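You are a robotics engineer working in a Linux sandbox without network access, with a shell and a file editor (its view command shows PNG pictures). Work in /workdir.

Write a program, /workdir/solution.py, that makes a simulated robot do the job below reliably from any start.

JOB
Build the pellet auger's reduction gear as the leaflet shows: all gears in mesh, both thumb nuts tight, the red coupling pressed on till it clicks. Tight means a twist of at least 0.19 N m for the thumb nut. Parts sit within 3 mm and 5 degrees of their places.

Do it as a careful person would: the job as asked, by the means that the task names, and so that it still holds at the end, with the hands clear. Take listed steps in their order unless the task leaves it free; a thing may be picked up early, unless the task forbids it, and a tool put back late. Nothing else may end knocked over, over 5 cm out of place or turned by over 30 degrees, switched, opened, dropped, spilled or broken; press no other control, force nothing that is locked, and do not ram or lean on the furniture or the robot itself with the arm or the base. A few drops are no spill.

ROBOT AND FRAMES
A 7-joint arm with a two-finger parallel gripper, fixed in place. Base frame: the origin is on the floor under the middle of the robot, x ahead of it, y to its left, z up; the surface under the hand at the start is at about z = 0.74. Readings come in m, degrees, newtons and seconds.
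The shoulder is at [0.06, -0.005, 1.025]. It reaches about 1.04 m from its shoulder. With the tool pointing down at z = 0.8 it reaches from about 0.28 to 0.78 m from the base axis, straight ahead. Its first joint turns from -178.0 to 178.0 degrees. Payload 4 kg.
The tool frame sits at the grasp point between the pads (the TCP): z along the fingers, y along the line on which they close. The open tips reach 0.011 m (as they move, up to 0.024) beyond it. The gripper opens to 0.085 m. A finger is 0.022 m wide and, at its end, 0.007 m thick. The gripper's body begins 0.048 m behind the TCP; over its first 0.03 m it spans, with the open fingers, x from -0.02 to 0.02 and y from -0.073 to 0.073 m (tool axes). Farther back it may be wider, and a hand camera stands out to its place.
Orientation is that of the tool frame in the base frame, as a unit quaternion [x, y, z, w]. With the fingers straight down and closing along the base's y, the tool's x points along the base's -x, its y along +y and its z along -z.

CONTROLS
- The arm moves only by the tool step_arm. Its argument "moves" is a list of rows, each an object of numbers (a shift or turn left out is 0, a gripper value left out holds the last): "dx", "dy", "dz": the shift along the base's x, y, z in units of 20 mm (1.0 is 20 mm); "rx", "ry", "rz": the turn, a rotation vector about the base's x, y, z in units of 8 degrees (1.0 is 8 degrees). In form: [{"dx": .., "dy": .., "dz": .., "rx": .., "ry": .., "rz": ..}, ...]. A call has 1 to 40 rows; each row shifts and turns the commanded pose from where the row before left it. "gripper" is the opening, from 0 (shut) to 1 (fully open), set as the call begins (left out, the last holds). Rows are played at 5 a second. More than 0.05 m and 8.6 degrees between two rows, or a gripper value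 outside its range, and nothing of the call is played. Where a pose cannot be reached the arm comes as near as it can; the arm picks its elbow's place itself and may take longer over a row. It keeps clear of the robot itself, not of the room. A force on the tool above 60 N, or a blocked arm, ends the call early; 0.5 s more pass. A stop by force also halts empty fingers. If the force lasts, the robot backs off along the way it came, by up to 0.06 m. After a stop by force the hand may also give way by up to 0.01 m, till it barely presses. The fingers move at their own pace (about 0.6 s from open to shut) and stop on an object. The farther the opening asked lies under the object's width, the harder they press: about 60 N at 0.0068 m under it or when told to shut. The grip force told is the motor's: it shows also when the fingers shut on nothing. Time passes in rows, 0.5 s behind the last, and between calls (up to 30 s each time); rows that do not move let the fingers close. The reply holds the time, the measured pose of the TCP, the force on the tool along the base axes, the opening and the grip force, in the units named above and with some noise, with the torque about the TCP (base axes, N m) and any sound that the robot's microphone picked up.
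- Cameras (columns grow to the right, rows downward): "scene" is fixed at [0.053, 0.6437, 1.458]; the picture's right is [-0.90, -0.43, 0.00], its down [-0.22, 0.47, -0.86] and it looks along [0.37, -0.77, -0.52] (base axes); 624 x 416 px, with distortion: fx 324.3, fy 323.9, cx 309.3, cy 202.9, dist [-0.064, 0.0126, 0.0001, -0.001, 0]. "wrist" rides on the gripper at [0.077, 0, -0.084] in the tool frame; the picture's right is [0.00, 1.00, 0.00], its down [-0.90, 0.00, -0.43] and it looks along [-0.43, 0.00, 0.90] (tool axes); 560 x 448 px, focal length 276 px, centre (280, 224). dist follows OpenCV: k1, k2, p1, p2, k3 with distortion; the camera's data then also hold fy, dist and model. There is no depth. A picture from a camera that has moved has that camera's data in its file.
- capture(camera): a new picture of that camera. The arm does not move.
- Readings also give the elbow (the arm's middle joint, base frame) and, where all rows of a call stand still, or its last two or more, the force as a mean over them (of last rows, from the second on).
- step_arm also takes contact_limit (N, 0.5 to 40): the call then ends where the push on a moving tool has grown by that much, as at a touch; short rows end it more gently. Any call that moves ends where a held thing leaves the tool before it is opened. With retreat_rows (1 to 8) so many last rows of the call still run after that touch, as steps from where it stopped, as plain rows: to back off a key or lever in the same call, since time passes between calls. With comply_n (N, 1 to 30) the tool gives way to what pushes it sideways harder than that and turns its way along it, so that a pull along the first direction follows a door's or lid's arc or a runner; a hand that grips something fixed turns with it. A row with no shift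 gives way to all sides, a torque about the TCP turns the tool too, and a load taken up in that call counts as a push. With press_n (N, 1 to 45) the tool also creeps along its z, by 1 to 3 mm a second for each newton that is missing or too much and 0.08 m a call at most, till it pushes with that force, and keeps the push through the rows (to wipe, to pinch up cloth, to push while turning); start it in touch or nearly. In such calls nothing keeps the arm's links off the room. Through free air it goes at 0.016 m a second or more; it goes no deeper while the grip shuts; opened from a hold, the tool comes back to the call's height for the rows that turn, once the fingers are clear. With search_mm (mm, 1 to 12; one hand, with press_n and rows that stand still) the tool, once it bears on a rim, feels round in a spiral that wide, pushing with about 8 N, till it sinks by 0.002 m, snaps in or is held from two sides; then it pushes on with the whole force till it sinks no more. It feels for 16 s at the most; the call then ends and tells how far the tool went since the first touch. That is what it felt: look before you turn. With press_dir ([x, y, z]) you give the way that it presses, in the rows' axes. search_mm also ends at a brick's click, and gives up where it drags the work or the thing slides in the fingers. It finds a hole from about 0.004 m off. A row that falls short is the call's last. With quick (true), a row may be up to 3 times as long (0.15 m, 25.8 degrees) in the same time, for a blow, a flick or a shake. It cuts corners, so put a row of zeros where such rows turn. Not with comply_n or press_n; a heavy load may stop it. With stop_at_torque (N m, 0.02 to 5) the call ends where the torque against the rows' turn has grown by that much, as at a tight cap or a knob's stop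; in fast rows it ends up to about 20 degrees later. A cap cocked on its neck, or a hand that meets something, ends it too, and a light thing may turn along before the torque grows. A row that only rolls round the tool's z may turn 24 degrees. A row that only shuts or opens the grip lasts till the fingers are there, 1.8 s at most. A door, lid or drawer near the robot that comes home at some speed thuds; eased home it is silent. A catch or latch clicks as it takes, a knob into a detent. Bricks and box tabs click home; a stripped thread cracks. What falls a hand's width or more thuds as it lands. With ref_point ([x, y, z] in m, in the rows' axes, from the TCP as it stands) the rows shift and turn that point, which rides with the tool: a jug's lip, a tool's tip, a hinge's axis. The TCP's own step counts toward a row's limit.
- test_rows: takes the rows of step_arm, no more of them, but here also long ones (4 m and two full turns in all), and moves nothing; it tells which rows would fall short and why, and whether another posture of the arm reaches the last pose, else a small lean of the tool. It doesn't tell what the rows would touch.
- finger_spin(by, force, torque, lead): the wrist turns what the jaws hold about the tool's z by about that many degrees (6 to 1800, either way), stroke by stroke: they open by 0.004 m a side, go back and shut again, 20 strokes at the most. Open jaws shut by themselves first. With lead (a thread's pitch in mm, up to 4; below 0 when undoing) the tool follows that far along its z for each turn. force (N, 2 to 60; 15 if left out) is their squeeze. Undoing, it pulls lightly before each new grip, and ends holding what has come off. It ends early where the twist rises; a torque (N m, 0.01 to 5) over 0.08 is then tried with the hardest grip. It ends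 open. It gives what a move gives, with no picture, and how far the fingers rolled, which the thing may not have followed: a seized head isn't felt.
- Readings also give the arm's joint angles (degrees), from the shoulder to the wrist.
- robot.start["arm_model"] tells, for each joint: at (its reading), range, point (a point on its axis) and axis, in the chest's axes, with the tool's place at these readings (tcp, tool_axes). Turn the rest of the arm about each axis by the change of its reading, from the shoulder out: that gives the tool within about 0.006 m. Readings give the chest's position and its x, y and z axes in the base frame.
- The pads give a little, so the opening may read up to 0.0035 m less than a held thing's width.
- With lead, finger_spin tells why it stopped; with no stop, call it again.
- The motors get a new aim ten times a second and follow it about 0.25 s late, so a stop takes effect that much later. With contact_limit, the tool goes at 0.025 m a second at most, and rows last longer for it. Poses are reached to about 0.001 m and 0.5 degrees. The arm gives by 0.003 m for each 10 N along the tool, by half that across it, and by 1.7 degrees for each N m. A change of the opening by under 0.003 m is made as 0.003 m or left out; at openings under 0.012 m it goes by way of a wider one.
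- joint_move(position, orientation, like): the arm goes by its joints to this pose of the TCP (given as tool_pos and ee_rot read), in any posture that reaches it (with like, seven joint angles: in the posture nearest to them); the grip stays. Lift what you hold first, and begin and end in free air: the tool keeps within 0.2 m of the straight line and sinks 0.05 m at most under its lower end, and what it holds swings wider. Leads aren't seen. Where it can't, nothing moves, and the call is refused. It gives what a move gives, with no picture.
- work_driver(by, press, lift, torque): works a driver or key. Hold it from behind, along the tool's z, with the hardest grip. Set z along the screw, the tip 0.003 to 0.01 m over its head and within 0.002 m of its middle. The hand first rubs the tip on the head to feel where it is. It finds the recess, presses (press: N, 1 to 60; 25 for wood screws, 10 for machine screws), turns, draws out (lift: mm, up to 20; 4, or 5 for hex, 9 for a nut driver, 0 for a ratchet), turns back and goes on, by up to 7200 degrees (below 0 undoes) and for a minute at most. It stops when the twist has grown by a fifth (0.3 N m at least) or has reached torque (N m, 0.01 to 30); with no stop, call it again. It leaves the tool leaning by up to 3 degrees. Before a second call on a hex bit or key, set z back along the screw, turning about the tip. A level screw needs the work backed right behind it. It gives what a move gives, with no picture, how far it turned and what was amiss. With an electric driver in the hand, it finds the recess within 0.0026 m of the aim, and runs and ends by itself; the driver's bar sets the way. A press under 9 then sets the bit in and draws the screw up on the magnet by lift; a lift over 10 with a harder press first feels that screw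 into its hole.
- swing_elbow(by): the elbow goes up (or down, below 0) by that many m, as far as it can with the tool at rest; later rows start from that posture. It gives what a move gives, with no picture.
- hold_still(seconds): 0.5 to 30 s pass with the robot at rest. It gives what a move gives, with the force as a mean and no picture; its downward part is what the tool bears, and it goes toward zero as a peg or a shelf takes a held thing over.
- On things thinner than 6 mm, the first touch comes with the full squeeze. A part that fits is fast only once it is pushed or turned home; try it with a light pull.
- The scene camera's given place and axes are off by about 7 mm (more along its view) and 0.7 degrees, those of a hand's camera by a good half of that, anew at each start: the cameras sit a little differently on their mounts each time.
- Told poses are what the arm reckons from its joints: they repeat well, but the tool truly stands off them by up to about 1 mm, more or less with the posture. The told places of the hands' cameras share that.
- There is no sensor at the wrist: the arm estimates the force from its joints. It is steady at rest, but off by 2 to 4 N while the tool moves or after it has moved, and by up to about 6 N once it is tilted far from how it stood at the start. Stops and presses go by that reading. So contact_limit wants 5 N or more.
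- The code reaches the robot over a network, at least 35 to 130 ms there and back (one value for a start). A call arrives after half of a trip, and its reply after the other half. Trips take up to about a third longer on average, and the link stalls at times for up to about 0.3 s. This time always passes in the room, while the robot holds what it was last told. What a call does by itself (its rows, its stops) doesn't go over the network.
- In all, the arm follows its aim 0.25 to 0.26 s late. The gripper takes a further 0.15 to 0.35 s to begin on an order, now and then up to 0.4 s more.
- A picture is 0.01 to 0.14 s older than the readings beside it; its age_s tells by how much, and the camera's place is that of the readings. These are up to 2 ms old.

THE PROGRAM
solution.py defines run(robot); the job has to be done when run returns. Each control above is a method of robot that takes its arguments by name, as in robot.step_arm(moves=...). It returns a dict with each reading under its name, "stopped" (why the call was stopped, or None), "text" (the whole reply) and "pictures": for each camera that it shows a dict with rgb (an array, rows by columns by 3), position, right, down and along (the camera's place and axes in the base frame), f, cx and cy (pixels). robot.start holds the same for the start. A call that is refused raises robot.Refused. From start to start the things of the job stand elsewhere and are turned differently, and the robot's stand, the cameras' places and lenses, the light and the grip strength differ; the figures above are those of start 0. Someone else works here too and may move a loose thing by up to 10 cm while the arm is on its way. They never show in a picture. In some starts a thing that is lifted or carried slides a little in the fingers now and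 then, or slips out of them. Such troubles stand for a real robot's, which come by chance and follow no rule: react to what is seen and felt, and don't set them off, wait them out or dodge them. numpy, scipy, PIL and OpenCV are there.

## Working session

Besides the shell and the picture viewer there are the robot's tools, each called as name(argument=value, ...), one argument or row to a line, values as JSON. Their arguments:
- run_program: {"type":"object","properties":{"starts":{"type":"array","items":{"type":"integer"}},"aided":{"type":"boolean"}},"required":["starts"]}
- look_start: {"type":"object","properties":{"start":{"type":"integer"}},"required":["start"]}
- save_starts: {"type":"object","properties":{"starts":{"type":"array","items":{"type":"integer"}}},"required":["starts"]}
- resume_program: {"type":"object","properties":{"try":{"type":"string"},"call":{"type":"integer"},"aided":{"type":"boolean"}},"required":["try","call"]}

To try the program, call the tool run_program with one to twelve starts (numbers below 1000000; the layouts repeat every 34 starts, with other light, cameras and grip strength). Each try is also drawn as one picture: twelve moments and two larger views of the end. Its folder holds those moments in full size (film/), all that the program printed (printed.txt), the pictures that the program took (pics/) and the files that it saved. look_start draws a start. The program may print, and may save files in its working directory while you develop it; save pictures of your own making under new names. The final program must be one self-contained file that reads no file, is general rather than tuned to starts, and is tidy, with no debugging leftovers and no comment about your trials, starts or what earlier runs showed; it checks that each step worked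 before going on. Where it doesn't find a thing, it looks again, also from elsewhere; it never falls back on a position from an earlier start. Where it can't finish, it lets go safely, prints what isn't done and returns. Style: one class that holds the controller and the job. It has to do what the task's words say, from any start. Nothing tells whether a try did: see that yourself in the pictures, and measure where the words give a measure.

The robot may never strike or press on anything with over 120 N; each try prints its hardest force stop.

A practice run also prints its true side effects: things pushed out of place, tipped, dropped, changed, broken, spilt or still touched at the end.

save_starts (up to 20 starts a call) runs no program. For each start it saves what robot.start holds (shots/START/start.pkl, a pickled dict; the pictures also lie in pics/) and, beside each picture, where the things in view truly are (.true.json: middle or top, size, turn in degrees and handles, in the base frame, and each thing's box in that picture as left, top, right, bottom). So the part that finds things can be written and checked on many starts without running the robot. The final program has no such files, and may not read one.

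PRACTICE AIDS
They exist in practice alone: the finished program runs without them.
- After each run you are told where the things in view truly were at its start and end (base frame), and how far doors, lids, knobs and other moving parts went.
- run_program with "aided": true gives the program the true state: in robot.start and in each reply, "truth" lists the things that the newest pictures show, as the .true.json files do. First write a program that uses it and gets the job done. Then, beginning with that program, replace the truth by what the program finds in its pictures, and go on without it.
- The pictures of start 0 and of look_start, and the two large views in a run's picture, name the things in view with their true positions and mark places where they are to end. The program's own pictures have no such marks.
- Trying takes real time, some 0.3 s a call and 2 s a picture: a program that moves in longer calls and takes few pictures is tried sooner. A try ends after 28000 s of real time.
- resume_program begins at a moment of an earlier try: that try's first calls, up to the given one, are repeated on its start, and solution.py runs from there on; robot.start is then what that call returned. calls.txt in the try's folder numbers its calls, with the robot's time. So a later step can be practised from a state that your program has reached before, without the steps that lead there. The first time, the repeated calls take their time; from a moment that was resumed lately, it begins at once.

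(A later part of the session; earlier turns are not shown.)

```bash
cd /workdir; cat src/fit.py
```

```text
# ------------------------------------------------------------------------------------------------
# Pictures, and the fit of a shape's edges to them
# ------------------------------------------------------------------------------------------------

ROWS = 380
EDGE = 0.035
MOUNT_SLACK = np.array([0.004] * 3 + [0.008] * 3)
FLAT = np.array([0.01, 0.01, 1e-5, 1e-5, 1e-5, 0.1])
FREE = np.array([0.004, 0.004, 0.004, 0.2, 0.2, 0.1])


def make_view(picture, tool, opening, mount):
    """A wrist picture, taken with the tool at that pose, made ready for measuring."""
    left, _, right = np.linalg.svd(np.c_[picture['right'], picture['down'], picture['along']])
    view = Record(rgb=picture['rgb'][:ROWS], f=picture['f'], cx=picture['cx'], cy=picture['cy'],
                  told=(np.array(picture['position'], float), left @ right))
    place_view(view, mount)
    view.image = np.sqrt(view.rgb.astype('f4') / 255 + 0.02)
    v, u = np.mgrid[ROWS - 140:ROWS:2, 0:view.rgb.shape[1]:2] + 0.5
    rays, eye = rays_at(view, u.ravel(), v.ravel()) @ tool.R, (view.eye - tool.p) @ tool.R
    depth = np.min([enter_box((box[3:] - box[:3]) / 2, eye - (box[3:] + box[:3]) / 2, rays)[0]
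                    for box in hand_boxes(opening)[:-3]], axis=0)
    depth = cv2.erode(np.minimum(depth, 9).reshape(u.shape).astype('f4'), np.ones((3, 3)))
    view.hand = np.zeros(view.rgb.shape[:2], 'f4')
    view.hand[2:, 2:-2] = 9
    view.hand[-140:-2, 2:-2] = depth.repeat(2, 0).repeat(2, 1)[:-2, 2:-2]
    view.hand[-2:] = 0
    return view


def place_view(view, mount):
    """Corrects the told place of the camera by how it sits on its mount: a shift, then a turn."""
    eye, axes = view.told
    view.eye = eye + axes @ mount[:3]
    view.axes = axes @ Rotation.from_rotvec(mount[3:]).as_matrix()


def rays_at(view, u, v):
    return np.c_[(u - view.cx) / view.f, (v - view.cy) / view.f, np.ones(np.size(u))] @ view.axes.T


def project(view, points):
    """Pixel columns and rows of points, and their depth."""
    x, y, z = np.moveaxis((points - view.eye) @ view.axes, -1, 0)
    z = np.maximum(z, 1e-3)
    return view.cx + view.f * x / z, view.cy + view.f * y / z, z


def pixel(view, u, v):
    """The flat index of the nearest pixel; what lies outside falls on the picture's border."""
    rows, columns = view.hand.shape
    return (np.clip(v + 0.5, 0, rows - 1).astype(int) * columns
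            + np.clip(u + 0.5, 0, columns - 1).astype(int))


def in_sight(view, points):
    u, v, z = project(view, points)
    return view.hand.flat[pixel(view, u, v)] > z


def sample(image, u, v):
    return cv2.remap(image, np.atleast_2d(u).astype('f4'), np.atleast_2d(v).astype('f4'),
                     cv2.INTER_LINEAR, borderMode=cv2.BORDER_REPLICATE)


def edge_offsets(view, item, others, reach):
    """How far the picture's edges lie from a thing's, looked for within reach pixels.

    Gives the edge points, the pixels that each gains across its edge per m of shift, the
    offsets and how distinct each edge is (0 to 1).
    """
    eye = (view.eye - item.p) @ item.R
    step = float(np.clip(round(2.2 * np.linalg.norm(eye) / view.f / MM * 2) / 2, 1, 4))
    rows = outline(item.kind, eye, step)
    points, along = item.p + rows[:, :3] @ item.R.T, rows[:, 3:] @ item.R.T
    seen = in_sight(view, points) & ~hidden(points, view.eye, others)
    points, along = points[seen], along[seen]
    u, v, z = project(view, points)
    if not len(points):
        return points, points, u, u
    right, down, ahead = view.axes.T
    du = (view.f * right - (u - view.cx)[:, None] * ahead) / z[:, None]
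    dv = (view.f * down - (v - view.cy)[:, None] * ahead) / z[:, None]
    nu, nv = unit(np.c_[-(dv * along).sum(1), (du * along).sum(1)]).T[:, :, None]
    s = np.arange(-np.ceil(reach) - 1, np.ceil(reach) + 1.1, 0.5)
    strip = sum(sample(view.image, u[:, None] + nu * s + side * nv, v[:, None] + nv * s - side * nu)
                for side in (-0.7, 0.7)) / 2
    slope = np.linalg.norm(strip[:, 2:] - strip[:, :-2], axis=2)
    s, inner = s[2:-2], slope[:, 1:-1]
    sharp = ((inner >= slope[:, :-2]) & (inner > slope[:, 2:])) / (1 + EDGE ** 2 / (inner ** 2 + 1e-9))
    best = (sharp * inner ** 0.3 * np.exp(-(s / reach) ** 2)).argmax(1)
    k = np.arange(len(best))
    a, b, c = slope[k, best], slope[k, best + 1], slope[k, best + 2]
    offset = s[best] + np.clip(0.25 * (a - c) / np.minimum(a - 2 * b + c, -1e-6), -0.3, 0.3)
    return points, nu * du + nv * dv, offset, sharp[k, best]


def set_teeth(item, views):
    """Spins a gear about its axis so that its teeth lie where the pictures show them."""
    radius, *faces = RIMS[item.kind]
    count, root, _ = TEETH[radius]
    wave = 0
    for view in views:
        z = faces[int((view.eye - item.p) @ item.R[:, 2] > faces[0] * MM)]
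        ring = circle(radius, z, 0.7)[:, :3] * MM
        rings = [item.p + (ring * [r / radius, r / radius, 1]) @ item.R.T for r in (radius, root - 1.2)]
        tooth, face = (sample(view.image, *project(view, points)[:2])[0] for points in rings)
        gap = np.linalg.norm(tooth - face, axis=1)
        wave -= (in_sight(view, rings[0]) * (gap - gap.mean())
                 * np.exp(1j * count * np.arctan2(ring[:, 1], ring[:, 0]))).sum()
    item.R = item.R @ turn('z', np.degrees(np.angle(wave)) / count)


def refine(item, views, slack, others=(), reaches=(4, 3, 2, 1.5, 1), frame=np.eye(3), mount=None):
    """Moves a thing till its edges lie on the pictures' edges.

    slack is how far it may be off: three shifts (m) and three turns (rad) along frame's axes.
    If the camera's mount is given, that is fitted too. Sets match, the share of edges found.
    """
    count = 6 if mount is None else 12
    stiffness = np.diag(1 / np.r_[slack, MOUNT_SLACK][:count] ** 2)
    moved = np.zeros(count) if mount is None else np.r_[np.zeros(6), mount]
    for reach in reaches:
        if item.kind in RIMS:
            set_teeth(item, views)
        pivot = middle(item)
        pieces = pieces_of(item)
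        rows, offsets, weights = [], [], []
        for view, piece in product(views, pieces):
            blockers = [other for other in [*pieces[2:], *others] if other is not piece]
            points, gain, offset, weight = edge_offsets(view, piece, blockers, reach)
            rows.append(np.c_[gain @ frame, np.cross(points - pivot, gain) @ frame, -gain @ view.axes,
                              -np.cross(points - view.eye, gain) @ view.axes][:, :count])
            offsets.append(offset)
            weights.append(weight)
        rows, offsets, weights = np.vstack(rows), np.hstack(offsets), np.hstack(weights)
        step, scale = np.zeros(count), max(0.5, reach / 2.5)
        for _ in range(4):
            w = weights / (1 + ((offsets - rows @ step) / scale) ** 2) / (2 * scale) ** 2
            normal = rows.T @ (rows * w[:, None]) + stiffness
            step = np.linalg.solve(normal, rows.T @ (w * offsets) - stiffness @ moved)
        moved += step
        spin = Rotation.from_rotvec(frame @ step[3:6]).as_matrix()
        item.p, item.R = pivot + frame @ step[:3] + spin @ (item.p - pivot), spin @ item.R
        if mount is not None:
            mount[:] = moved[6:]
            for view in views:
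                place_view(view, mount)
    near = np.exp(-((offsets - rows @ step) / 0.8) ** 2)
    item.match = float((weights * near).sum() / (len(weights) + 10))
    item.spread = np.sqrt(np.diag(np.linalg.inv(normal)))
    return item
```

```bash
cd /workdir; cat src/find.py
```

```text
# ------------------------------------------------------------------------------------------------
# Finding things: which shape, in which pose, best explains the colours and edges in the pictures
# ------------------------------------------------------------------------------------------------

# How each surface looks beside the room's mean tone, as blobs in hundredths: the share, the
# middle (brightness, warmth, greenness) and the spread along these three.
COLOURS = {
    'table': [(77, -8, 4, 0, 16, 7, 2), (11, -48, 6, 0, 25, 9, 2),
              (6, -25, 23, 2, 20, 9, 2), (5, 17, -23, -2, 23, 11, 3),
              (2, -110, 17, 0, 29, 13, 4)],
    'board': [(84, 40, -19, 5, 12, 5, 2), (14, 12, -13, 5, 17, 5, 2),
              (1, -31, -8, 5, 25, 10, 2)],
    'board side': [(53, -31, -11, 3, 34, 11, 2), (47, -101, 7, 4, 34, 13, 4)],
    'green': [(66, 18, -51, 12, 16, 5, 2), (25, 43, -47, 7, 16, 5, 3),
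              (9, -40, -53, 14, 36, 7, 3)],
    'green side': [(63, -103, -42, 15, 53, 15, 6), (37, -91, -8, 2, 45, 11, 4)],
    'steel': [(67, 62, -46, 1, 18, 5, 2), (24, -1, -41, 1, 26, 11, 2),
              (5, -54, -16, 1, 52, 18, 5), (4, -60, -55, -2, 28, 13, 2)],
    'steel side': [(31, -72, -3, 0, 32, 17, 4), (29, -14, -6, 5, 27, 13, 3),
                   (26, 6, -41, 1, 39, 9, 3), (15, -46, -53, 11, 33, 8, 3)],
    'brass': [(35, 17, 35, 25, 24, 12, 5), (27, -24, 64, 30, 33, 13, 4),
              (23, 53, -1, 18, 17, 13, 5), (15, 73, -39, 5, 12, 8, 3)],
    'brass side': [(33, -30, 15, 11, 46, 24, 9), (28, -94, 86, 27, 28, 19, 9),
                   (27, -124, 60, 6, 21, 21, 7), (13, -161, 36, -14, 16, 21, 10)],
    'nylon': [(92, 73, -45, 2, 11, 5, 2), (8, 24, -33, 4, 33, 6, 2)],
    'nylon side': [(56, 48, -40, 3, 23, 6, 2), (34, -17, -26, 5, 29, 8, 2),
                   (10, -107, -6, 5, 43, 17, 4)],
    'black': [(56, -24, -48, 0, 42, 8, 2), (27, -62, -68, -4, 23, 9, 2),
              (16, -98, -38, -2, 57, 24, 4)],
    'black side': [(37, -95, -15, 0, 47, 20, 4), (36, -182, -37, 0, 16, 10, 5),
                   (28, -158, -18, -4, 25, 24, 7)],
    'red': [(40, 6, 45, -35, 13, 11, 5), (37, -7, 70, -46, 13, 10, 5),
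            (23, 28, 13, -23, 14, 12, 6)],
    'red side': [(46, -89, 117, -66, 27, 14, 7), (41, -70, 69, -43, 41, 18, 10),
                 (13, -57, 24, -12, 36, 16, 7)],
    'wood': [(50, 63, -23, 7, 11, 9, 2), (43, 44, -6, 8, 15, 8, 2),
             (7, -9, 18, 9, 27, 14, 3)],
    'wood side': [(43, 33, -9, 7, 24, 10, 2), (36, -21, 15, 7, 27, 11, 2),
                  (22, -76, 44, 10, 28, 12, 3)],
    'bore': [(41, -34, -38, 2, 65, 11, 3), (39, -106, 16, 6, 57, 31, 14),
             (20, -194, -42, 0, 13, 11, 5)],
}
SURFACES = list(COLOURS)
SHADE_LOW, SHADE_STEP, SHADES = np.array([-2.2, -0.9, -0.8]), np.array([0.1, 0.05, 0.025]), (32, 48, 56)
# The height (mm) on a part's axis at which it stands out most, where that is not its middle.
BULK = {'wheel': 15, 'double gear': 21, 'pinion': 38}
REVERSIBLE = ('bearing', 'pin', 'short spacer', 'long spacer')


@lru_cache(None)
def likelihoods():
    """The log likelihood of each shade, one row a surface."""
    shades = SHADE_LOW + (np.indices(SHADES).reshape(3, -1).T[:, None] + 0.5) * SHADE_STEP
    rows = []
    for blobs in COLOURS.values():
        share, centre, spread = np.split(np.array(blobs) / 100, [1, 4], axis=1)
        bell = np.exp(-0.5 * (((shades - centre) / spread) ** 2).sum(2)) / (2 * np.pi) ** 1.5
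        rows.append(np.log(bell @ (share[:, 0] / spread.prod(1)) + 0.05))
    return np.array(rows, 'f4')


def tones(rgb):
    """Brightness, warmth and greenness."""
    mix = np.array([[1 / 3, 1, -0.5], [1 / 3, 0, 1], [1 / 3, -1, -0.5]], 'f4')
    return np.log(rgb.astype('f4') + 16) @ mix


def read_view(view, tone):
    """Gives a view the shade of each pixel and the way that its edges run."""
    bins = np.clip((tones(view.rgb) - tone - SHADE_LOW) / SHADE_STEP, 0, np.array(SHADES) - 1)
    view.shade = np.ravel_multi_index(np.moveaxis(bins.astype(int), 2, 0), SHADES).astype('i4')
    gx, gy = (cv2.Sobel(view.image, -1, dx, 1 - dx, scale=1 / 8) for dx in (1, 0))
    xx, xy, yy = (gx * gx).sum(2), (gx * gy).sum(2), (gy * gy).sum(2)
    view.all_edges = ((xx - yy + 2j * xy) / (xx + yy + EDGE ** 2)).astype('c8')
    paint(view, [])


@lru_cache(None)
def surfaces(kind):
    """The surface of each stretch of a thing, where it faces up and where it faces aside."""
    names = [SLABS[kind][4]] if kind in SLABS else [point[2] for point in PROFILES[kind][1:]]
    return np.array([[SURFACES.index(name + side if name != 'bore' else name) for name in names]
                     for side in ('', ' side')])


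def paint(view, items, afresh=True):
    """Marks what known things explain in a view, so that no other thing is found in it."""
    if afresh:
        view.depth, view.edges = view.hand.copy(), view.all_edges.copy()
        view.explained = likelihoods()[0][view.shade]
    for item in [piece for item in items for piece in pieces_of(item)]:
        corners = middle(item) + (CORNERS * half_size(item.kind)) @ item.R.T
        u, v, _ = project(view, corners)
        u, v = np.clip(u, 0, view.hand.shape[1] - 1), np.clip(v, 0, ROWS - 1)
        v, u = np.mgrid[int(v.min()):int(v.max()) + 1, int(u.min()):int(u.max()) + 1].reshape(2, -1)
        eye = (view.eye - item.p) @ item.R
        length, stretch, normal = cast(item.kind, eye, rays_at(view, u, v) @ item.R)
        front = length < view.depth[v, u]
        u, v, surface = u[front], v[front], surfaces(item.kind)[1 * (normal @ item.R[2] < 0.6), stretch]
        view.depth[v, u] = length[front]
        view.explained[v, u] = likelihoods()[surface[front], view.shade[v, u]]
        if len(u):
            u, v, z = project(view, item.p + outline(item.kind, eye, 0.5)[:, :3] @ item.R.T)
            for du, dv in product((-1, 0, 1), repeat=2):
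                view.edges.flat[pixel(view, u + du, v + dv)] = 0


def gain_map(view, names):
    """How much better than so far one of these surfaces would explain each pixel (-1 to 1)."""
    best = likelihoods()[[SURFACES.index(name) for name in names]].max(0)
    return np.clip((best[view.shade] - view.explained) / 3, -1, 1)


def patch(centre, half, step, leaflet=None):
    """A square piece of the ground plan in cells, less the robot's stand and the leaflet."""
    corner, cells = np.array(centre[:2]) - half, int(2 * half / step) + 1
    places = corner + np.indices((cells, cells)).T * step
    free = np.linalg.norm(places, axis=2) > 0.22
    if leaflet:
        along, back = np.moveaxis((places - leaflet.p[:2]) @ leaflet.R[:2, :2], 2, 0)
        free &= (back < -0.004) | (abs(along) > leaflet.length / 2 + 0.01 + back / 2)
    return Record(corner=corner, step=step, cells=cells, free=free)


def from_above(views, maps, area, z):
    """The mean of the views' maps over the cells of an area at height z, rows along y."""
    total = np.zeros((area.cells, area.cells, 2), 'f4')
    for view, values in zip(views, maps):
        lens = np.array([[view.f, 0, view.cx], [0, view.f, view.cy], [0, 0, 1]]) @ view.axes.T
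        plane = np.c_[np.eye(3)[:, :2] * area.step, np.r_[area.corner, z] - view.eye]
        free = (view.hand > 1).astype('f4')
        total += cv2.warpPerspective(cv2.merge([values * free, free]), lens @ plane, total.shape[:2],
                                     flags=cv2.INTER_LINEAR | cv2.WARP_INVERSE_MAP)
    return area.free * total[..., 0] / (total[..., 1] + 0.3)


def find_slabs(kind, views, area, count=1, floors=(TABLE,)):
    """Rough poses of the flat things of a kind, the likeliest first."""
    maps = [gain_map(view, [SLABS[kind][4]]) for view in views]
    inner = (2 * half_size(kind)[:2] / area.step).round().astype(int) // 2 * 2 + 1
    outer, centre, guesses = inner + 6, (area.cells / 2,) * 2, []
    for floor in floors:
        plan = from_above(views, maps, area, floor + height(kind))
        for yaw in range(0, 180, 3):
            spin = cv2.getRotationMatrix2D(centre, yaw, 1)
            turned = cv2.warpAffine(plan, spin, plan.shape)
            within = cv2.boxFilter(turned, -1, tuple(inner), normalize=False)
            around = cv2.boxFilter(turned, -1, tuple(outer), normalize=False) - within
            worth = (within - 2 * np.maximum(around, 0)) / inner.prod()
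            for _ in range(count):
                _, best, _, (u, v) = cv2.minMaxLoc(worth)
                cv2.circle(worth, (u, v), int(inner.min() * 0.8), -9, -1)
                place = area.corner + cv2.invertAffineTransform(spin) @ [u, v, 1] * area.step
                guesses.append((best, thing(kind, [*place, floor], turn('z', yaw))))
    found = []
    for worth, item in sorted(guesses, key=lambda guess: -guess[0]):
        if worth > 0.1 and all(np.linalg.norm(item.p - other.p) > 0.18 for other in found):
            found.append(item)
    return found[:count]


def face_label(base, views):
    """Turns the base's frame so that its red label lies where it belongs; False if none shows."""
    redness = []
    for way in (base.R, base.R @ turn('z', 180)):
        spots = np.array([base.p + way @ [x, y, 16] * MM for x in (-122, -110, -98) for y in (-32, -23)])
        redness.append(np.mean([(gain_map(view, ['red']).flat[pixel(view, *project(view, spots)[:2])]
                                 > 0.5) & in_sight(view, spots) for view in views]))
    if redness[1] > redness[0]:
        base.R = base.R @ turn('z', 180)
    return max(redness) > 2 * min(redness)


def fit_plate(rough, views, others=()):
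    """The plate's pose near a rough one; it may rest on something with one side or one end."""
    tries = []
    for roll, pitch in ((0, 0), (15, 0), (-15, 0), (0, 4), (0, -4)):
        axes = rough.R @ turn('x', roll) @ turn('y', pitch)
        lift = half_size('plate')[:2] @ abs(axes[2, :2])
        tries.append(refine(thing('plate', rough.p + UP * lift, axes), views, FREE * [2, 2, 1, 0.5, 0.2, 1],
                            others, reaches=(8, 6, 4, 3, 2, 1.5, 1), frame=axes))
    return max(tries, key=lambda item: item.match)


def find_leaflet(views, area):
    """The leaflet's front foot: its middle, and axes along it and toward its back."""
    white = from_above(views, [gain_map(view, ['nylon']) for view in views], area, TABLE) > 0.3
    white = cv2.morphologyEx(white.astype('u1'), cv2.MORPH_CLOSE, np.ones((5, 5)))
    white = cv2.morphologyEx(white, cv2.MORPH_OPEN, np.ones((3, 3)))
    shapes = [cv2.convexHull(shape)[:, 0] for shape
              in cv2.findContours(white, cv2.RETR_EXTERNAL, cv2.CHAIN_APPROX_SIMPLE)[0]]
    best = None
    for shape in shapes:
        if cv2.contourArea(shape) * area.step ** 2 > 0.03:
            corners = area.corner + cv2.approxPolyDP(shape, 2.5, True)[:, 0] * area.step
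            for a, b in zip(corners, np.roll(corners, -1, 0)):
                along, length = unit(np.r_[b - a, 0]), np.linalg.norm(b - a)
                back = np.cross(UP, along)
                if back[:2] @ a > 0.5 and length > (best.length if best else 0.25):
                    best = Record(p=np.r_[(a + b) / 2, TABLE], R=np.c_[along, back, UP], length=length)
    return best


@lru_cache(None)
def template(kind, slant, fine):
    """What of a round thing shows from slant degrees off its axis, about its bulk.

    Its points are patches on it, patches just beside it, and, if fine, points on its edges.
    """
    size, anchor = np.linalg.norm(half_size(kind)), bulk(thing(kind, [0, 0, 0]))
    across = turn('y', slant)
    eye = anchor + across[:, 2] * 0.3
    step = np.sqrt(half_size(kind)[0] * size / (60 if fine else 16))
    spots = np.moveaxis(np.mgrid[-1.8 * size:1.8 * size:step, -1.5 * size:1.5 * size:step], 0, 2)
    rays = anchor + spots.reshape(-1, 2) @ across[:, :2].T - eye
    length, stretch, normal = cast(kind, eye, rays)
    met = np.isfinite(length)
    away, nearest = ndimage.distance_transform_edt(
        ~ndimage.binary_fill_holes(met.reshape(spots.shape[:2])), step, return_indices=True)
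    beside = np.flatnonzero(abs(away.ravel() - 0.0045) < 0.7 * step)
    nearest = np.ravel_multi_index(nearest, away.shape).ravel()[beside]
    edges = outline(kind, eye, 2.0, teeth=False)[:None if fine else 0]
    points = np.vstack([eye + rays[met] * length[met, None], eye + rays[beside], edges[:, :3]])
    return Record(points=points - anchor, stretch=stretch[met], normal=normal[met], along=edges[:, 3:],
                  beside=surfaces(kind)[0, stretch[nearest]], area=met.sum() * (step / MM) ** 2)


def evidence(kind, axes, places, views, fine=True):
    """How well a round thing with its bulk at each of the places explains the views.

    Gives three rows: the mean gain of its patches, that of its edges, and its gain in all.
    """
    centre, total, weight = places.mean(0), np.zeros((3, len(places))), 1e-9
    for view in views:
        eye = (view.eye - centre) @ axes
        shape = template(kind, int(round(angle(eye, UP) / 4) * 4), fine)
        facing = axes @ turn('z', heading(eye))
        first = np.array(project(view, centre))
        spots = np.array(project(view, centre + shape.points @ facing.T), 'f4')
        u, v, z = spots[:, None] + (np.array(project(view, places)).T - first).T.astype('f4')[..., None]
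        index = pixel(view, u, v)
        shown = view.depth.ravel()[index] > z - 0.003
        surface = np.r_[surfaces(kind)[1 * (shape.normal @ facing[2] < 0.6), shape.stretch], shape.beside]
        on, n = len(shape.stretch), len(surface)
        gain = likelihoods()[surface, view.shade.ravel()[index[:, :n]]] - view.explained.ravel()[index[:, :n]]
        gain = np.clip(gain / 3, -1, 1)
        colour = (gain * shown[:, :n])[:, :on].mean(1) - 0.8 * np.maximum(gain[:, on:], 0).mean(1)
        edge = np.zeros(len(places))
        if fine:
            u, v, _ = project(view, centre + (shape.points[n:] + shape.along * MM) @ facing.T)
            run = np.exp(-2j * np.arctan2(v - spots[1, n:], u - spots[0, n:])).astype('c8')
            edge = (-(view.edges.ravel()[index[:, n:]] * run).real * shown[:, n:]).mean(1)
        total += np.array([colour, edge, colour * shape.area + 6 * (edge - 0.15) * len(shape.along)]) / first[2]
        weight += 1 / first[2]
    return total / weight


def axes_along(axis):
    return turn('z', heading(axis)) @ turn('y', angle(axis, UP))


def lattice(count, step):
    return (np.indices((count,) * 3).reshape(3, -1).T - count // 2) * step


def bulk(item):
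    return local(item, 0, 0, BULK.get(item.kind, height(item.kind) / 2 / MM))


def lowest(kind, axes):
    """How far under its bulk a round thing reaches."""
    r, z = stretches(kind)[:, :2].T
    return -((z - BULK.get(kind, height(kind) / 2 / MM) * MM) * axes[2, 2] - r * np.hypot(*axes[:2, 2])).min()


def match_part(kind, seed, views, any_way):
    """The best pose of a kind of part near a seed point: on end, or lying any way."""
    ways = [UP, -UP]
    if any_way:
        ways += [turn('z', around) @ turn('y', tilt) @ UP for tilt in np.arange(1, 8) * 22.5
                 for around in np.linspace(0, 360, int(16.5 * np.sin(np.radians(tilt))), endpoint=False)]
    if kind in REVERSIBLE:
        ways = [way for way in ways if way[2] > -0.01]

    def best_of(way, places, fine):
        axes = axes_along(way)
        places = places + UP * max(0, TABLE - 0.001 + lowest(kind, axes) - places[:, 2].min())
        worth = evidence(kind, axes, places, views, fine)[2]
        return worth.max(), way, places[worth.argmax()]

    rough = sorted((best_of(way, seed + lattice(6, 0.004) + 0.002, False) for way in ways), key=lambda r: -r[0])
    results = []
    for _, way, place in rough[:4]:
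        for lean, step in ((12, 0.0025), (6, 0.0012)):
            nearby = [axes_along(way) @ turn('z', around) @ turn('y', lean) @ UP
                      for around in range(0, 360 * any_way, 72)]
            worth, way, place = max((best_of(w, place + lattice(5, step), True) for w in [way, *nearby]),
                                    key=lambda r: r[0])
        results.append((worth, way, place))
    _, way, place = max(results, key=lambda r: r[0])
    item = thing(kind, place, axes_along(way))
    item.p += place - bulk(item)
    return item


def judge(item, views):
    """Sets how well a round thing, where it is taken to be, explains the views."""
    item.colour, item.edge, item.worth = evidence(item.kind, item.R, bulk(item)[None], views)[:, 0]
    item.quality = item.colour + item.edge + item.match
    return item


def locate(kind, seed, views, any_way, others=()):
    """The fitted and judged pose of a kind of part near a seed point."""
    item = match_part(kind, seed, views, any_way)
    others = [other for other in others if np.linalg.norm(middle(other) - seed) < 0.15]
    return judge(refine(item, views, FREE, others, reaches=(3, 2, 1.5, 1)), views)


def nearest_views(views, point, count=4):
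    seeing = [view for view in views if in_sight(view, point + CORNERS * 0.008).all()]
    return sorted(seeing, key=lambda view: np.linalg.norm(view.eye - point))[:count]


def find_seeds(views, area):
    """Points at which the views agree that something small and unexplained stands."""
    names = ['steel', 'brass', 'nylon', 'red', 'black', 'black side']
    maps = [cv2.GaussianBlur(np.maximum(gain_map(view, names), 0), (0, 0), 2) for view in views]
    levels = TABLE + np.arange(0.006, 0.09, 0.007)
    votes = np.array([cv2.GaussianBlur(from_above(views, maps, area, z), (0, 0), 0.003 / area.step)
                      for z in levels])
    best, reach, wide = votes.max(0), 2 * int(0.012 / area.step) + 1, 2 * int(0.06 / area.step) + 1
    best = cv2.GaussianBlur(best, (0, 0), 0.002 / area.step) - cv2.blur(votes[1], (wide, wide))
    rows, columns = np.nonzero((best == cv2.dilate(best, np.ones((reach, reach)))) & (best > 0.2))
    seeds = np.c_[area.corner + np.c_[columns, rows] * area.step, levels[votes.argmax(0)[rows, columns]]]
    return [seed for seed in seeds[np.argsort(-best[rows, columns])] if len(nearest_views(views, seed)) > 1][:120]


def find_parts(wanted, views, area, known):
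    """Looks for the wanted kinds of round parts: first for those on end, then for the rest."""
    wanted, found = list(wanted), []
    for any_way, least in ((False, 1.55), (False, 1.55), (True, 1.15), (True, 1.0)):
        seeds = [(seed, nearest_views(views, seed)) for seed in find_seeds(views, area)] if wanted else []
        guesses = []
        for kind in sorted(set(wanted)):
            ways = [np.eye(3)] + [axes_along(turn('z', a) @ [1, 0, 0.4]) for a in range(0, 360 * any_way, 90)]
            rough = [max(evidence(kind, axes, seed + lattice(4, 0.005) + 0.0025, near, False)[0].max()
                         for axes in ways) for seed, near in seeds]
            for k in np.argsort(rough)[::-1][:wanted.count(kind) + 3]:
                if rough[k] > 0.05:
                    guesses.append((locate(kind, *seeds[k], any_way, known + found), seeds[k][1]))
        for item, near in sorted(guesses, key=lambda guess: -guess[0].worth):
            if item.kind in wanted and judge(item, near).quality > least and item.match > 0.3:
                wanted.remove(item.kind)
                found.append(item)
                for view in views:
                    paint(view, [item], afresh=False)
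    return found


def find_fixtures(board, views):
    """The pegs and holders on a board, and the pin that stands in a holder."""
    found = []
    for x, y in product((-78, 0, 78), (-95, 0, 95)):
        place = local(board, x, y, 12)
        near = nearest_views(views, place)
        best = thing('peg', place)
        if x and near:
            kind = 'shaft holder' if y else 'pin holder'
            places = bulk(thing(kind, place)) + lattice(9, 0.002) * [1, 1, 0]
            _, edge, _ = evidence(kind, np.eye(3), places[::9], near)
            if edge.max() > 0.3:
                best = refine(thing(kind, [*places[::9][edge.argmax(), :2], place[2]]), near, FLAT / 4)
        found.append(best)
    return found
```

```bash
cd /workdir; cat dv.py; echo ------; cat t_find.py; echo -----; cat tf.sh; echo -----; cat dev.py; echo -----; cat mos.py; echo ----; cat kin.py
```

```text
from gear import *
from mos import load,mosaic,rundir
import time,pickle
np.set_printoptions(precision=2,suppress=True,linewidth=170)
NAME={'gear base':'base','sealed bearing':'bearing','axle pin':'pin','double gear':'double gear','short spacer':'short spacer','long spacer':'long spacer','brass gear wheel':'wheel','motor pinion':'pinion','bearing plate':'plate','thumb nut':'nut','drive coupling':'coupling','parts board':'board'}
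STARTS=(0,3,5,9,12,16,21,24,28,33)
def draw(view,items,sc=2,crop=None,col=(0,255,255)):
    im=cv2.resize(view.rgb,None,fx=sc,fy=sc,interpolation=cv2.INTER_CUBIC)
    for it in items:
        for p in pieces_of(it):
            rows=outline(p.kind,(view.eye-p.p)@p.R,1.5); u,v,z=project(view,p.p+rows[:,:3]@p.R.T)
            for a,b in zip((u+.5)*sc-.5,(v+.5)*sc-.5):
                if 0<=a<im.shape[1]-1 and 0<=b<im.shape[0]-1: im[int(b):int(b)+2,int(a):int(a)+2]=col
    if crop is not None:
        P,h=crop; u,v,z=project(view,P); H=int(h*sc); im=cv2.copyMakeBorder(im,H,H,H,H,0); u=int(np.clip(u,0,559)*sc); v=int(np.clip(v,0,ROWS-1)*sc); im=im[v:v+2*H,u:u+2*H].copy()
    return im
def tool_of(r): return Record(p=np.array(r['tool_pos']),R=Rotation.from_quat(r['ee_rot']).as_matrix())
def mk(r,mount):
    v=make_view(r['pictures']['wrist'],tool_of(r),r['gripper_width'],mount); v.tool=tool_of(r); return v
def near_views(V,p,n=5): return sorted([v for v in V if in_sight(v,p)],key=lambda v:np.linalg.norm(v.eye-p))[:n]
def views(s,idx=None):
    L=load(f'9_{s}'); mount,b=pickle.load(open('/workdir/tmp/cal.pkl','rb'))[s]
    V=[]
    for i,r in enumerate(L):
        if i and (idx is None or i in idx):
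            v=mk(r,mount); v.truth=r['truth']; v.tag=r['tag']; v.i=i; V.append(v)
    return V,b,L
def ortho(V,org,R,w,h,res,mode='best'):
    x,y=np.meshgrid(np.arange(-w/2,w/2,res),np.arange(h/2,-h/2,-res)); P=org+x[...,None]*R[:,0]+y[...,None]*R[:,1]
    out=np.zeros(P.shape,np.uint8); best=np.full(x.shape,-1.)
    for v in V:
        u,w_,z=project(v,P); im=cv2.remap(v.rgb,u.astype('f4'),w_.astype('f4'),cv2.INTER_CUBIC)
        q=np.where(in_sight(v,P),unit(v.eye-P)[...,2],-1); m=q>best; out[m]=im[m]; best[m]=q[m]
    return out
------
from dv import *
import sys,copy
items=pickle.load(open('tmp/items.pkl','rb'))
WANT=['bearing']*4+['short spacer','long spacer','double gear','nut']*2+['wheel','pinion','coupling']
ims=[]
for s in map(int,sys.argv[1].split(',')):
    V,b,L=views(s,range(1,13)); T=items[s]; t0=time.time()
    tone=np.median([np.median(tones(v.rgb[:250:4,::4]).reshape(-1,3),0) for v in V],0)
    for v in V: read_view(v,tone)
    known=[]
    def err(it,pool=T): 
        o=min((t for t in pool if t.kind==it.kind),key=lambda t:np.linalg.norm(middle(t)-middle(it)),default=None)
        if o is None: return (-1,-1)
        a=angle(it.R[:,2],o.R[:,2]); a=min(a,180-a) if it.kind in REVERSIBLE else a
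        return (round(np.linalg.norm(middle(it)-middle(o))*1e3),round(a))
    lf=find_leaflet(V,patch([.4,.15],.85,.005)); print('START',s)
    area=patch([.4,.15],.85,.005,lf)
    for kind,n in(('base',1),('board',2),('plate',1)):
        for it in find_slabs(kind,V,area,n):
            if kind=='base': face_label(it,V)
            if kind=='plate': it=fit_plate(it,nearest_views(V,it.p,5)); print('   plate',err(it),'%.2f'%it.match)
            else: refine(it,nearest_views(V,it.p,8),FLAT,reaches=(8,6,4,3,2,1.5,1))
            known.append(it)
            for v in V: paint(v,[it],False)
    fx=[f for bd in known if bd.kind=='board' for f in find_fixtures(bd,V)]
    fx+=[thing('pin',f.p) for f in fx if f.kind=='pin holder']
    for v in V: paint(v,fx,False)
    ar=patch([.4,.15],.85,.003,lf)
    F=find_parts(WANT,V,ar,known+fx)
    def show(tag,i):
        print('  ',tag,'%-12s tilt %3.0f c %.2f e %.2f m %.2f q %.2f w %4.0f'%(i.kind,angle(i.R[:,2],UP),i.colour,i.edge,i.match,i.quality,i.worth),err(i),i.p,len(nearest_views(V,bulk(i))))
        for v in nearest_views(V,bulk(i),2): im=draw(v,[i],3,(bulk(i),45)); cv2.putText(im,f'{s} {tag} {i.kind}',(2,14),0,.5,(0,255,0),1); ims.append(im)
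    for i in F:
        e=err(i)
        if e[0]>5 or e[1]>12: show('found',i)
    w=list(WANT); [w.remove(i.kind) for i in F]; print('   MISSING',w,'%.1fs'%(time.time()-t0))
    for t in T:
        if t.kind in WANT and not(0<=err(t,F)[0]<=5 and err(t,F)[1]<=12):
            for v in V: paint(v,known+fx+[f for f in F if np.linalg.norm(f.p-t.p)>.03])
            vs=nearest_views(V,bulk(t)); S=find_seeds(V,ar); d=[np.linalg.norm(x-bulk(t)) for x in S]
            if vs: show('true',judge(refine(copy.copy(t),vs,FREE,reaches=(1.5,1)),vs)); print('        seed',np.argmin(d),(S[np.argmin(d)]-bulk(t))*1e3)
            else: print('   unseen',t.kind,t.p)
if ims: mosaic(ims,6,out=sys.argv[2])
-----
cd /workdir; ./build.sh; export OMP_NUM_THREADS=1 OPENBLAS_NUM_THREADS=1; rm -f tmp/a1.png tmp/a2.png
python3 t_find.py 0,3,5,9,12 tmp/a1.png > tmp/o1 & python3 t_find.py 16,21,24,28,33 tmp/a2.png > tmp/o2; wait; cat tmp/o1 tmp/o2
python3 -c "
import cv2,numpy as np
I=[i for i in (cv2.imread('tmp/a1.png'),cv2.imread('tmp/a2.png')) if i is not None]; cv2.imwrite('tmp/a.png',np.vstack(I))"
-----
import numpy as np, pickle
from scipy.spatial.transform import Rotation as Rot
CAMP=np.array([0.077,0,-0.084]); CAMR=np.array([[0,1,0],[-0.9025,0,-0.4305],[-0.4305,0,0.9025]]).T
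DOWN=np.diag([1.,-1,-1])
def Rz(a): return Rot.from_euler('z',a,degrees=True).as_matrix()
def Ry(a): return Rot.from_euler('y',a,degrees=True).as_matrix()
def ori(yaw,tilt=0): return Rz(yaw)@Ry(-tilt)@DOWN   # yaw: azimuth of camera side; tilt>0: fingers point to the camera side (camera rises)
class Arm:
    def __init__(s,robot):
        s.robot=robot; s.log=[]; s.take(robot.start); s.cp=s.p.copy(); s.cR=s.R.copy(); s.verbose=True
    def take(s,r):
        s.r=r; s.p=np.array(r['tool_pos']); s.R=Rot.from_quat(r['ee_rot']).as_matrix(); s.q=np.array(r['joint angles']); return r
    def brief(s,tag=''):
        r=s.r
        ex=[l for l in r['text'].split('\n') if not l.startswith(('time','tool_pos','ee_rot','ft_force','torque','gripper_w','finger_f','joint ang','elbow','chest','joints allow','taken'))]
        print(tag,'t',r['time'],'p',r['tool_pos'],'e',np.round((s.p-s.cp)*1e3,1),np.round(Rot.from_matrix(s.R@s.cR.T).as_rotvec(degrees=True),1),'F',r['ft_force'],'T',r['torque'],'w',r['gripper_width'],r['finger_force'],'q7',s.q[6],' | '.join(ex))
    def rows(s,p,R,step=.04,ang=8.):
        d=np.array(p)-s.cp; w=Rot.from_matrix(R@s.cR.T).as_rotvec(degrees=True)
        n=max(1,int(np.ceil(max(np.linalg.norm(d)/step,np.linalg.norm(w)/ang))))
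        return [dict(zip(('dx','dy','dz','rx','ry','rz'),map(float,np.r_[d/n/.02,w/n/8])))]*n
    def go(s,p=None,R=None,step=.04,ang=8.,tag='go',still=0,fine=False,**kw):
        p=s.cp if p is None else np.array(p,float); R=s.cR if R is None else R
        for it in range(4 if fine else 1):
            s.cp,s.cR=s.p,s.R
            rows=s.rows(p,R,step,ang)+[{'dz':0}]*max(still,2*fine)
            while rows:
                s.take(s.robot.step_arm(moves=rows[:40],**kw)); rows=rows[40:]
                if s.r['stopped']: break
            s.cp=p.copy(); s.cR=R.copy()
            if s.verbose: s.brief(tag)
            if s.r['stopped'] or np.linalg.norm(s.p-p)<.0003: break
        return s.r
    def call(s,tag,name='step_arm',**kw):
        s.take(getattr(s.robot,name)(**kw)); s.brief(tag); return s.r
    def dz(s,d,n=None,tag='dz',**kw):
        n=n or max(1,int(np.ceil(abs(d)/.01))); return s.call(tag,moves=[{'dz':d/n/.02}]*n,**kw)
    def jm(s,p,R,**kw):
        s.take(s.robot.joint_move(position=list(map(float,p)),orientation=Rot.from_matrix(R).as_quat().tolist(),**kw)); s.cp=np.array(p,float); s.cR=R.copy()
        if s.verbose: s.brief('jm')
    def grip(s,w,n=1):
        s.take(s.robot.step_arm(moves=[{'dz':0}]*n,gripper=float(np.clip(w/.085,0,1))))
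        if s.verbose: s.brief('grip')
    def snap(s,cam='wrist',tag=''):
        r=dict(s.r); r.update(s.robot.capture(camera=cam)); r['tag']=tag; s.log.append(r); return r
    def save(s): pickle.dump(s.log,open('log.pkl','wb'))
-----
import sys,pickle,numpy as np,cv2,glob
def mosaic(ims,cols,out='/workdir/tmp/a.png',scale=1):
    h=max(i.shape[0] for i in ims);w=max(i.shape[1] for i in ims)
    rows=(len(ims)+cols-1)//cols
    M=np.zeros((rows*h,cols*w,3),np.uint8)
    for k,im in enumerate(ims): M[k//cols*h:k//cols*h+im.shape[0],k%cols*w:k%cols*w+im.shape[1]]=im
    if scale!=1: M=cv2.resize(M,None,fx=scale,fy=scale,interpolation=cv2.INTER_CUBIC if scale>1 else cv2.INTER_AREA)
    cv2.imwrite(out,M[...,::-1])
def rundir(run):
    run=str(run)
    if '_' in run:
        a,b=run.split('_'); return f'/workdir/runs/{int(a):03d}_start{b}'
    return sorted(glob.glob(f'/workdir/runs/{int(run):03d}_*'))[0]
def load(run): return pickle.load(open(rundir(run)+'/log.pkl','rb'))
if __name__=='__main__':
    L=load(sys.argv[1]); idx=eval(sys.argv[2]); cols=int(sys.argv[3]); sc=float(sys.argv[4]) if len(sys.argv)>4 else 1
    ims=[]
    for i in idx:
        p=L[i]['pictures']; im=(p.get('wrist') or p['scene'])['rgb'].copy()
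        if len(sys.argv)>5: x0,y0,x1,y1=eval(sys.argv[5]); im=im[y0:y1,x0:x1].copy()
        cv2.putText(im,f"{i} {L[i].get('tag','')}",(2,12),0,.4,(0,255,255),1); ims.append(im)
    mosaic(ims,cols,scale=sc)
----
import numpy as np, pickle
from scipy.spatial.transform import Rotation as Rot
class Kin:
    def __init__(s,start):
        m=start['arm_model']; s.at=np.array(m['at']); s.pt=np.array(m['point'])+start['chest position']; s.ax=np.array(m['axis']); s.ax/=np.linalg.norm(s.ax,axis=1)[:,None]
        s.tcp=np.array(m['tcp'])+start['chest position']; s.R0=np.array(m['tool_axes']).T; s.rng=np.array(m['range'])
    def fk(s,q):
        R=np.eye(3);t=np.zeros(3);P=[];A=[]
        for i in range(7):
            P.append(R@s.pt[i]+t);A.append(R@s.ax[i])
            Ri=Rot.from_rotvec(s.ax[i]*np.radians(q[i]-s.at[i])).as_matrix()
            t=t+R@(s.pt[i]-Ri@s.pt[i]);R=R@Ri
        return R@s.tcp+t,R@s.R0,np.array(P),np.array(A)
```

```bash
cd /workdir; cat exp.py; echo ------; cat collect.py; echo -----; ls runs | head -80; nproc; free -m; df -h /workdir | tail -1
```

```text
from dev import *
B=np.array([.5342,.096]); BY=-91.9
def bp(x,z): return np.r_[B+x*np.array([np.cos(np.radians(BY)),np.sin(np.radians(BY))]),z]
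def tip(w):
    s=-.0932+w/2/.05715; return .011+.05715*(np.sqrt(1-s*s)-.7593)-.0005
SAFE=.90
def over(A,xy,yaw,z=SAFE,**kw):
    if A.p[2]<SAFE-.01: A.go([*A.p[:2],SAFE],A.R,tag='up')
    A.go([xy[0],xy[1],z],ori(yaw),tag='over',**kw)
def pick(A,xy,ztip,w,yaw,pre=.012):
    over(A,xy,yaw,gripper=min(1,(w+pre)/.085))
    z=ztip+tip(w)
    A.go([xy[0],xy[1],z+.012],still=1,tag="near"); A.go([xy[0],xy[1],z],step=.004,tag='down',still=1)
    A.grip(0); A.dz(.02,5,'lift'); A.go([xy[0],xy[1],SAFE],tag='lifted'); A.snap(tag='held')
def touch(A,d,tag='touch',lim=5):
    A.dz(-d,int(np.ceil(d/.002)),tag,contact_limit=lim)
------
import sys,os,time; sys.path.insert(0,'/workdir')
from dev import *
def run(robot):
    A=Arm(robot); A.verbose=False; t0=time.time(); T=robot.start['truth']
    A.log.append(dict(robot.start,tag='start'))
    base=[t for t in T if t['name']=='gear base'][0]; b=np.array(base['centre'])
    az0=np.degrees(np.arctan2(b[1],b[0])); azs=lambda p:np.degrees(np.arctan2(p[1],p[0]-.06))
    def cam(rho,az,z,yaw,tilt):
        R=ori(yaw,tilt); return Rz(az)@[rho,0,0]+[0,0,z]-R@CAMP,R
    try:
        p,R=cam(.55,az0-50,1.125,az0-50,0)
        A.jm(p,R,like=[az0-50,20,0,90,0,70,0]); print(A.r['time'],A.q,time.time()-t0)
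        for az in az0+np.arange(-50,51,25):
            A.go(*cam(.55,az,1.125,az,0),step=.048,ang=8.4,still=1); A.snap(tag='survey')
        for az in az0+np.arange(54,-55,-18):
            A.go(*cam(.64,az,1.15,az,25),step=.048,ang=8.4,still=1); A.snap(tag='survey')
        print(A.r['time'],A.q,time.time()-t0)
        c=b[:2]*(1-.04/np.linalg.norm(b[:2])); a=azs(c)
        A.go([*c,1.04],ori(a))
        for yaw,tilt in ((-100,0),(-60,-15),(0,0),(60,20),(100,0)):
            R=ori(a+yaw,tilt); A.go(np.array([*c,.90]),R,ang=8.4,still=1); A.snap(tag='base')
        print(A.r['time'],A.q,time.time()-t0)
        rng=np.random.default_rng(int(abs(b[0]*1e4)))
        odd=[t for t in T if t['tilt']>0]; rest=[t for t in T if t['tilt']==0 and t['name']!='gear base']
        sel=odd+[rest[i] for i in rng.permutation(len(rest))[:max(2,5-len(odd))]]
        sel.sort(key=lambda t:-azs(t['centre']))
        for k,t in enumerate(sel):
            c=np.array(t['centre']); a=azs(c); r=np.hypot(c[0]-.06,c[1]); tilt=np.clip((r-.62)*150,0,30)
            R=ori(a,tilt); p=np.array([c[0],c[1],.76])-R[:,2]*.115-Rz(a)@[.02,0,0]
            for s in (-.07,.07):
                A.go(p+R[:,1]*s,R,step=.048,ang=8.4,still=1,gripper=(1,.45,.3)[k%3]); A.snap(tag='close')
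                if A.r['stopped']: print(A.r['stopped'])
        print(A.r['time'],A.q,time.time()-t0)
    finally: A.save()
-----
003_start2
004_start2
005_start2
006_start2
007_start2
008_start2
009_start0
009_start12
009_start16
009_start21
009_start24
009_start28
009_start3
009_start33
009_start5
009_start9
010_start2
011_start2
012_start2
013_start2
014_start2
015_start2
016_start2
017_start2
018_start2
019_start2
020_start0
2
               total        used        free      shared  buff/cache   available
Mem:            3984         336        3692          13         158        3647
Swap:              0           0           0
/dev/vda        252G  2.4G   79G   3% /
```

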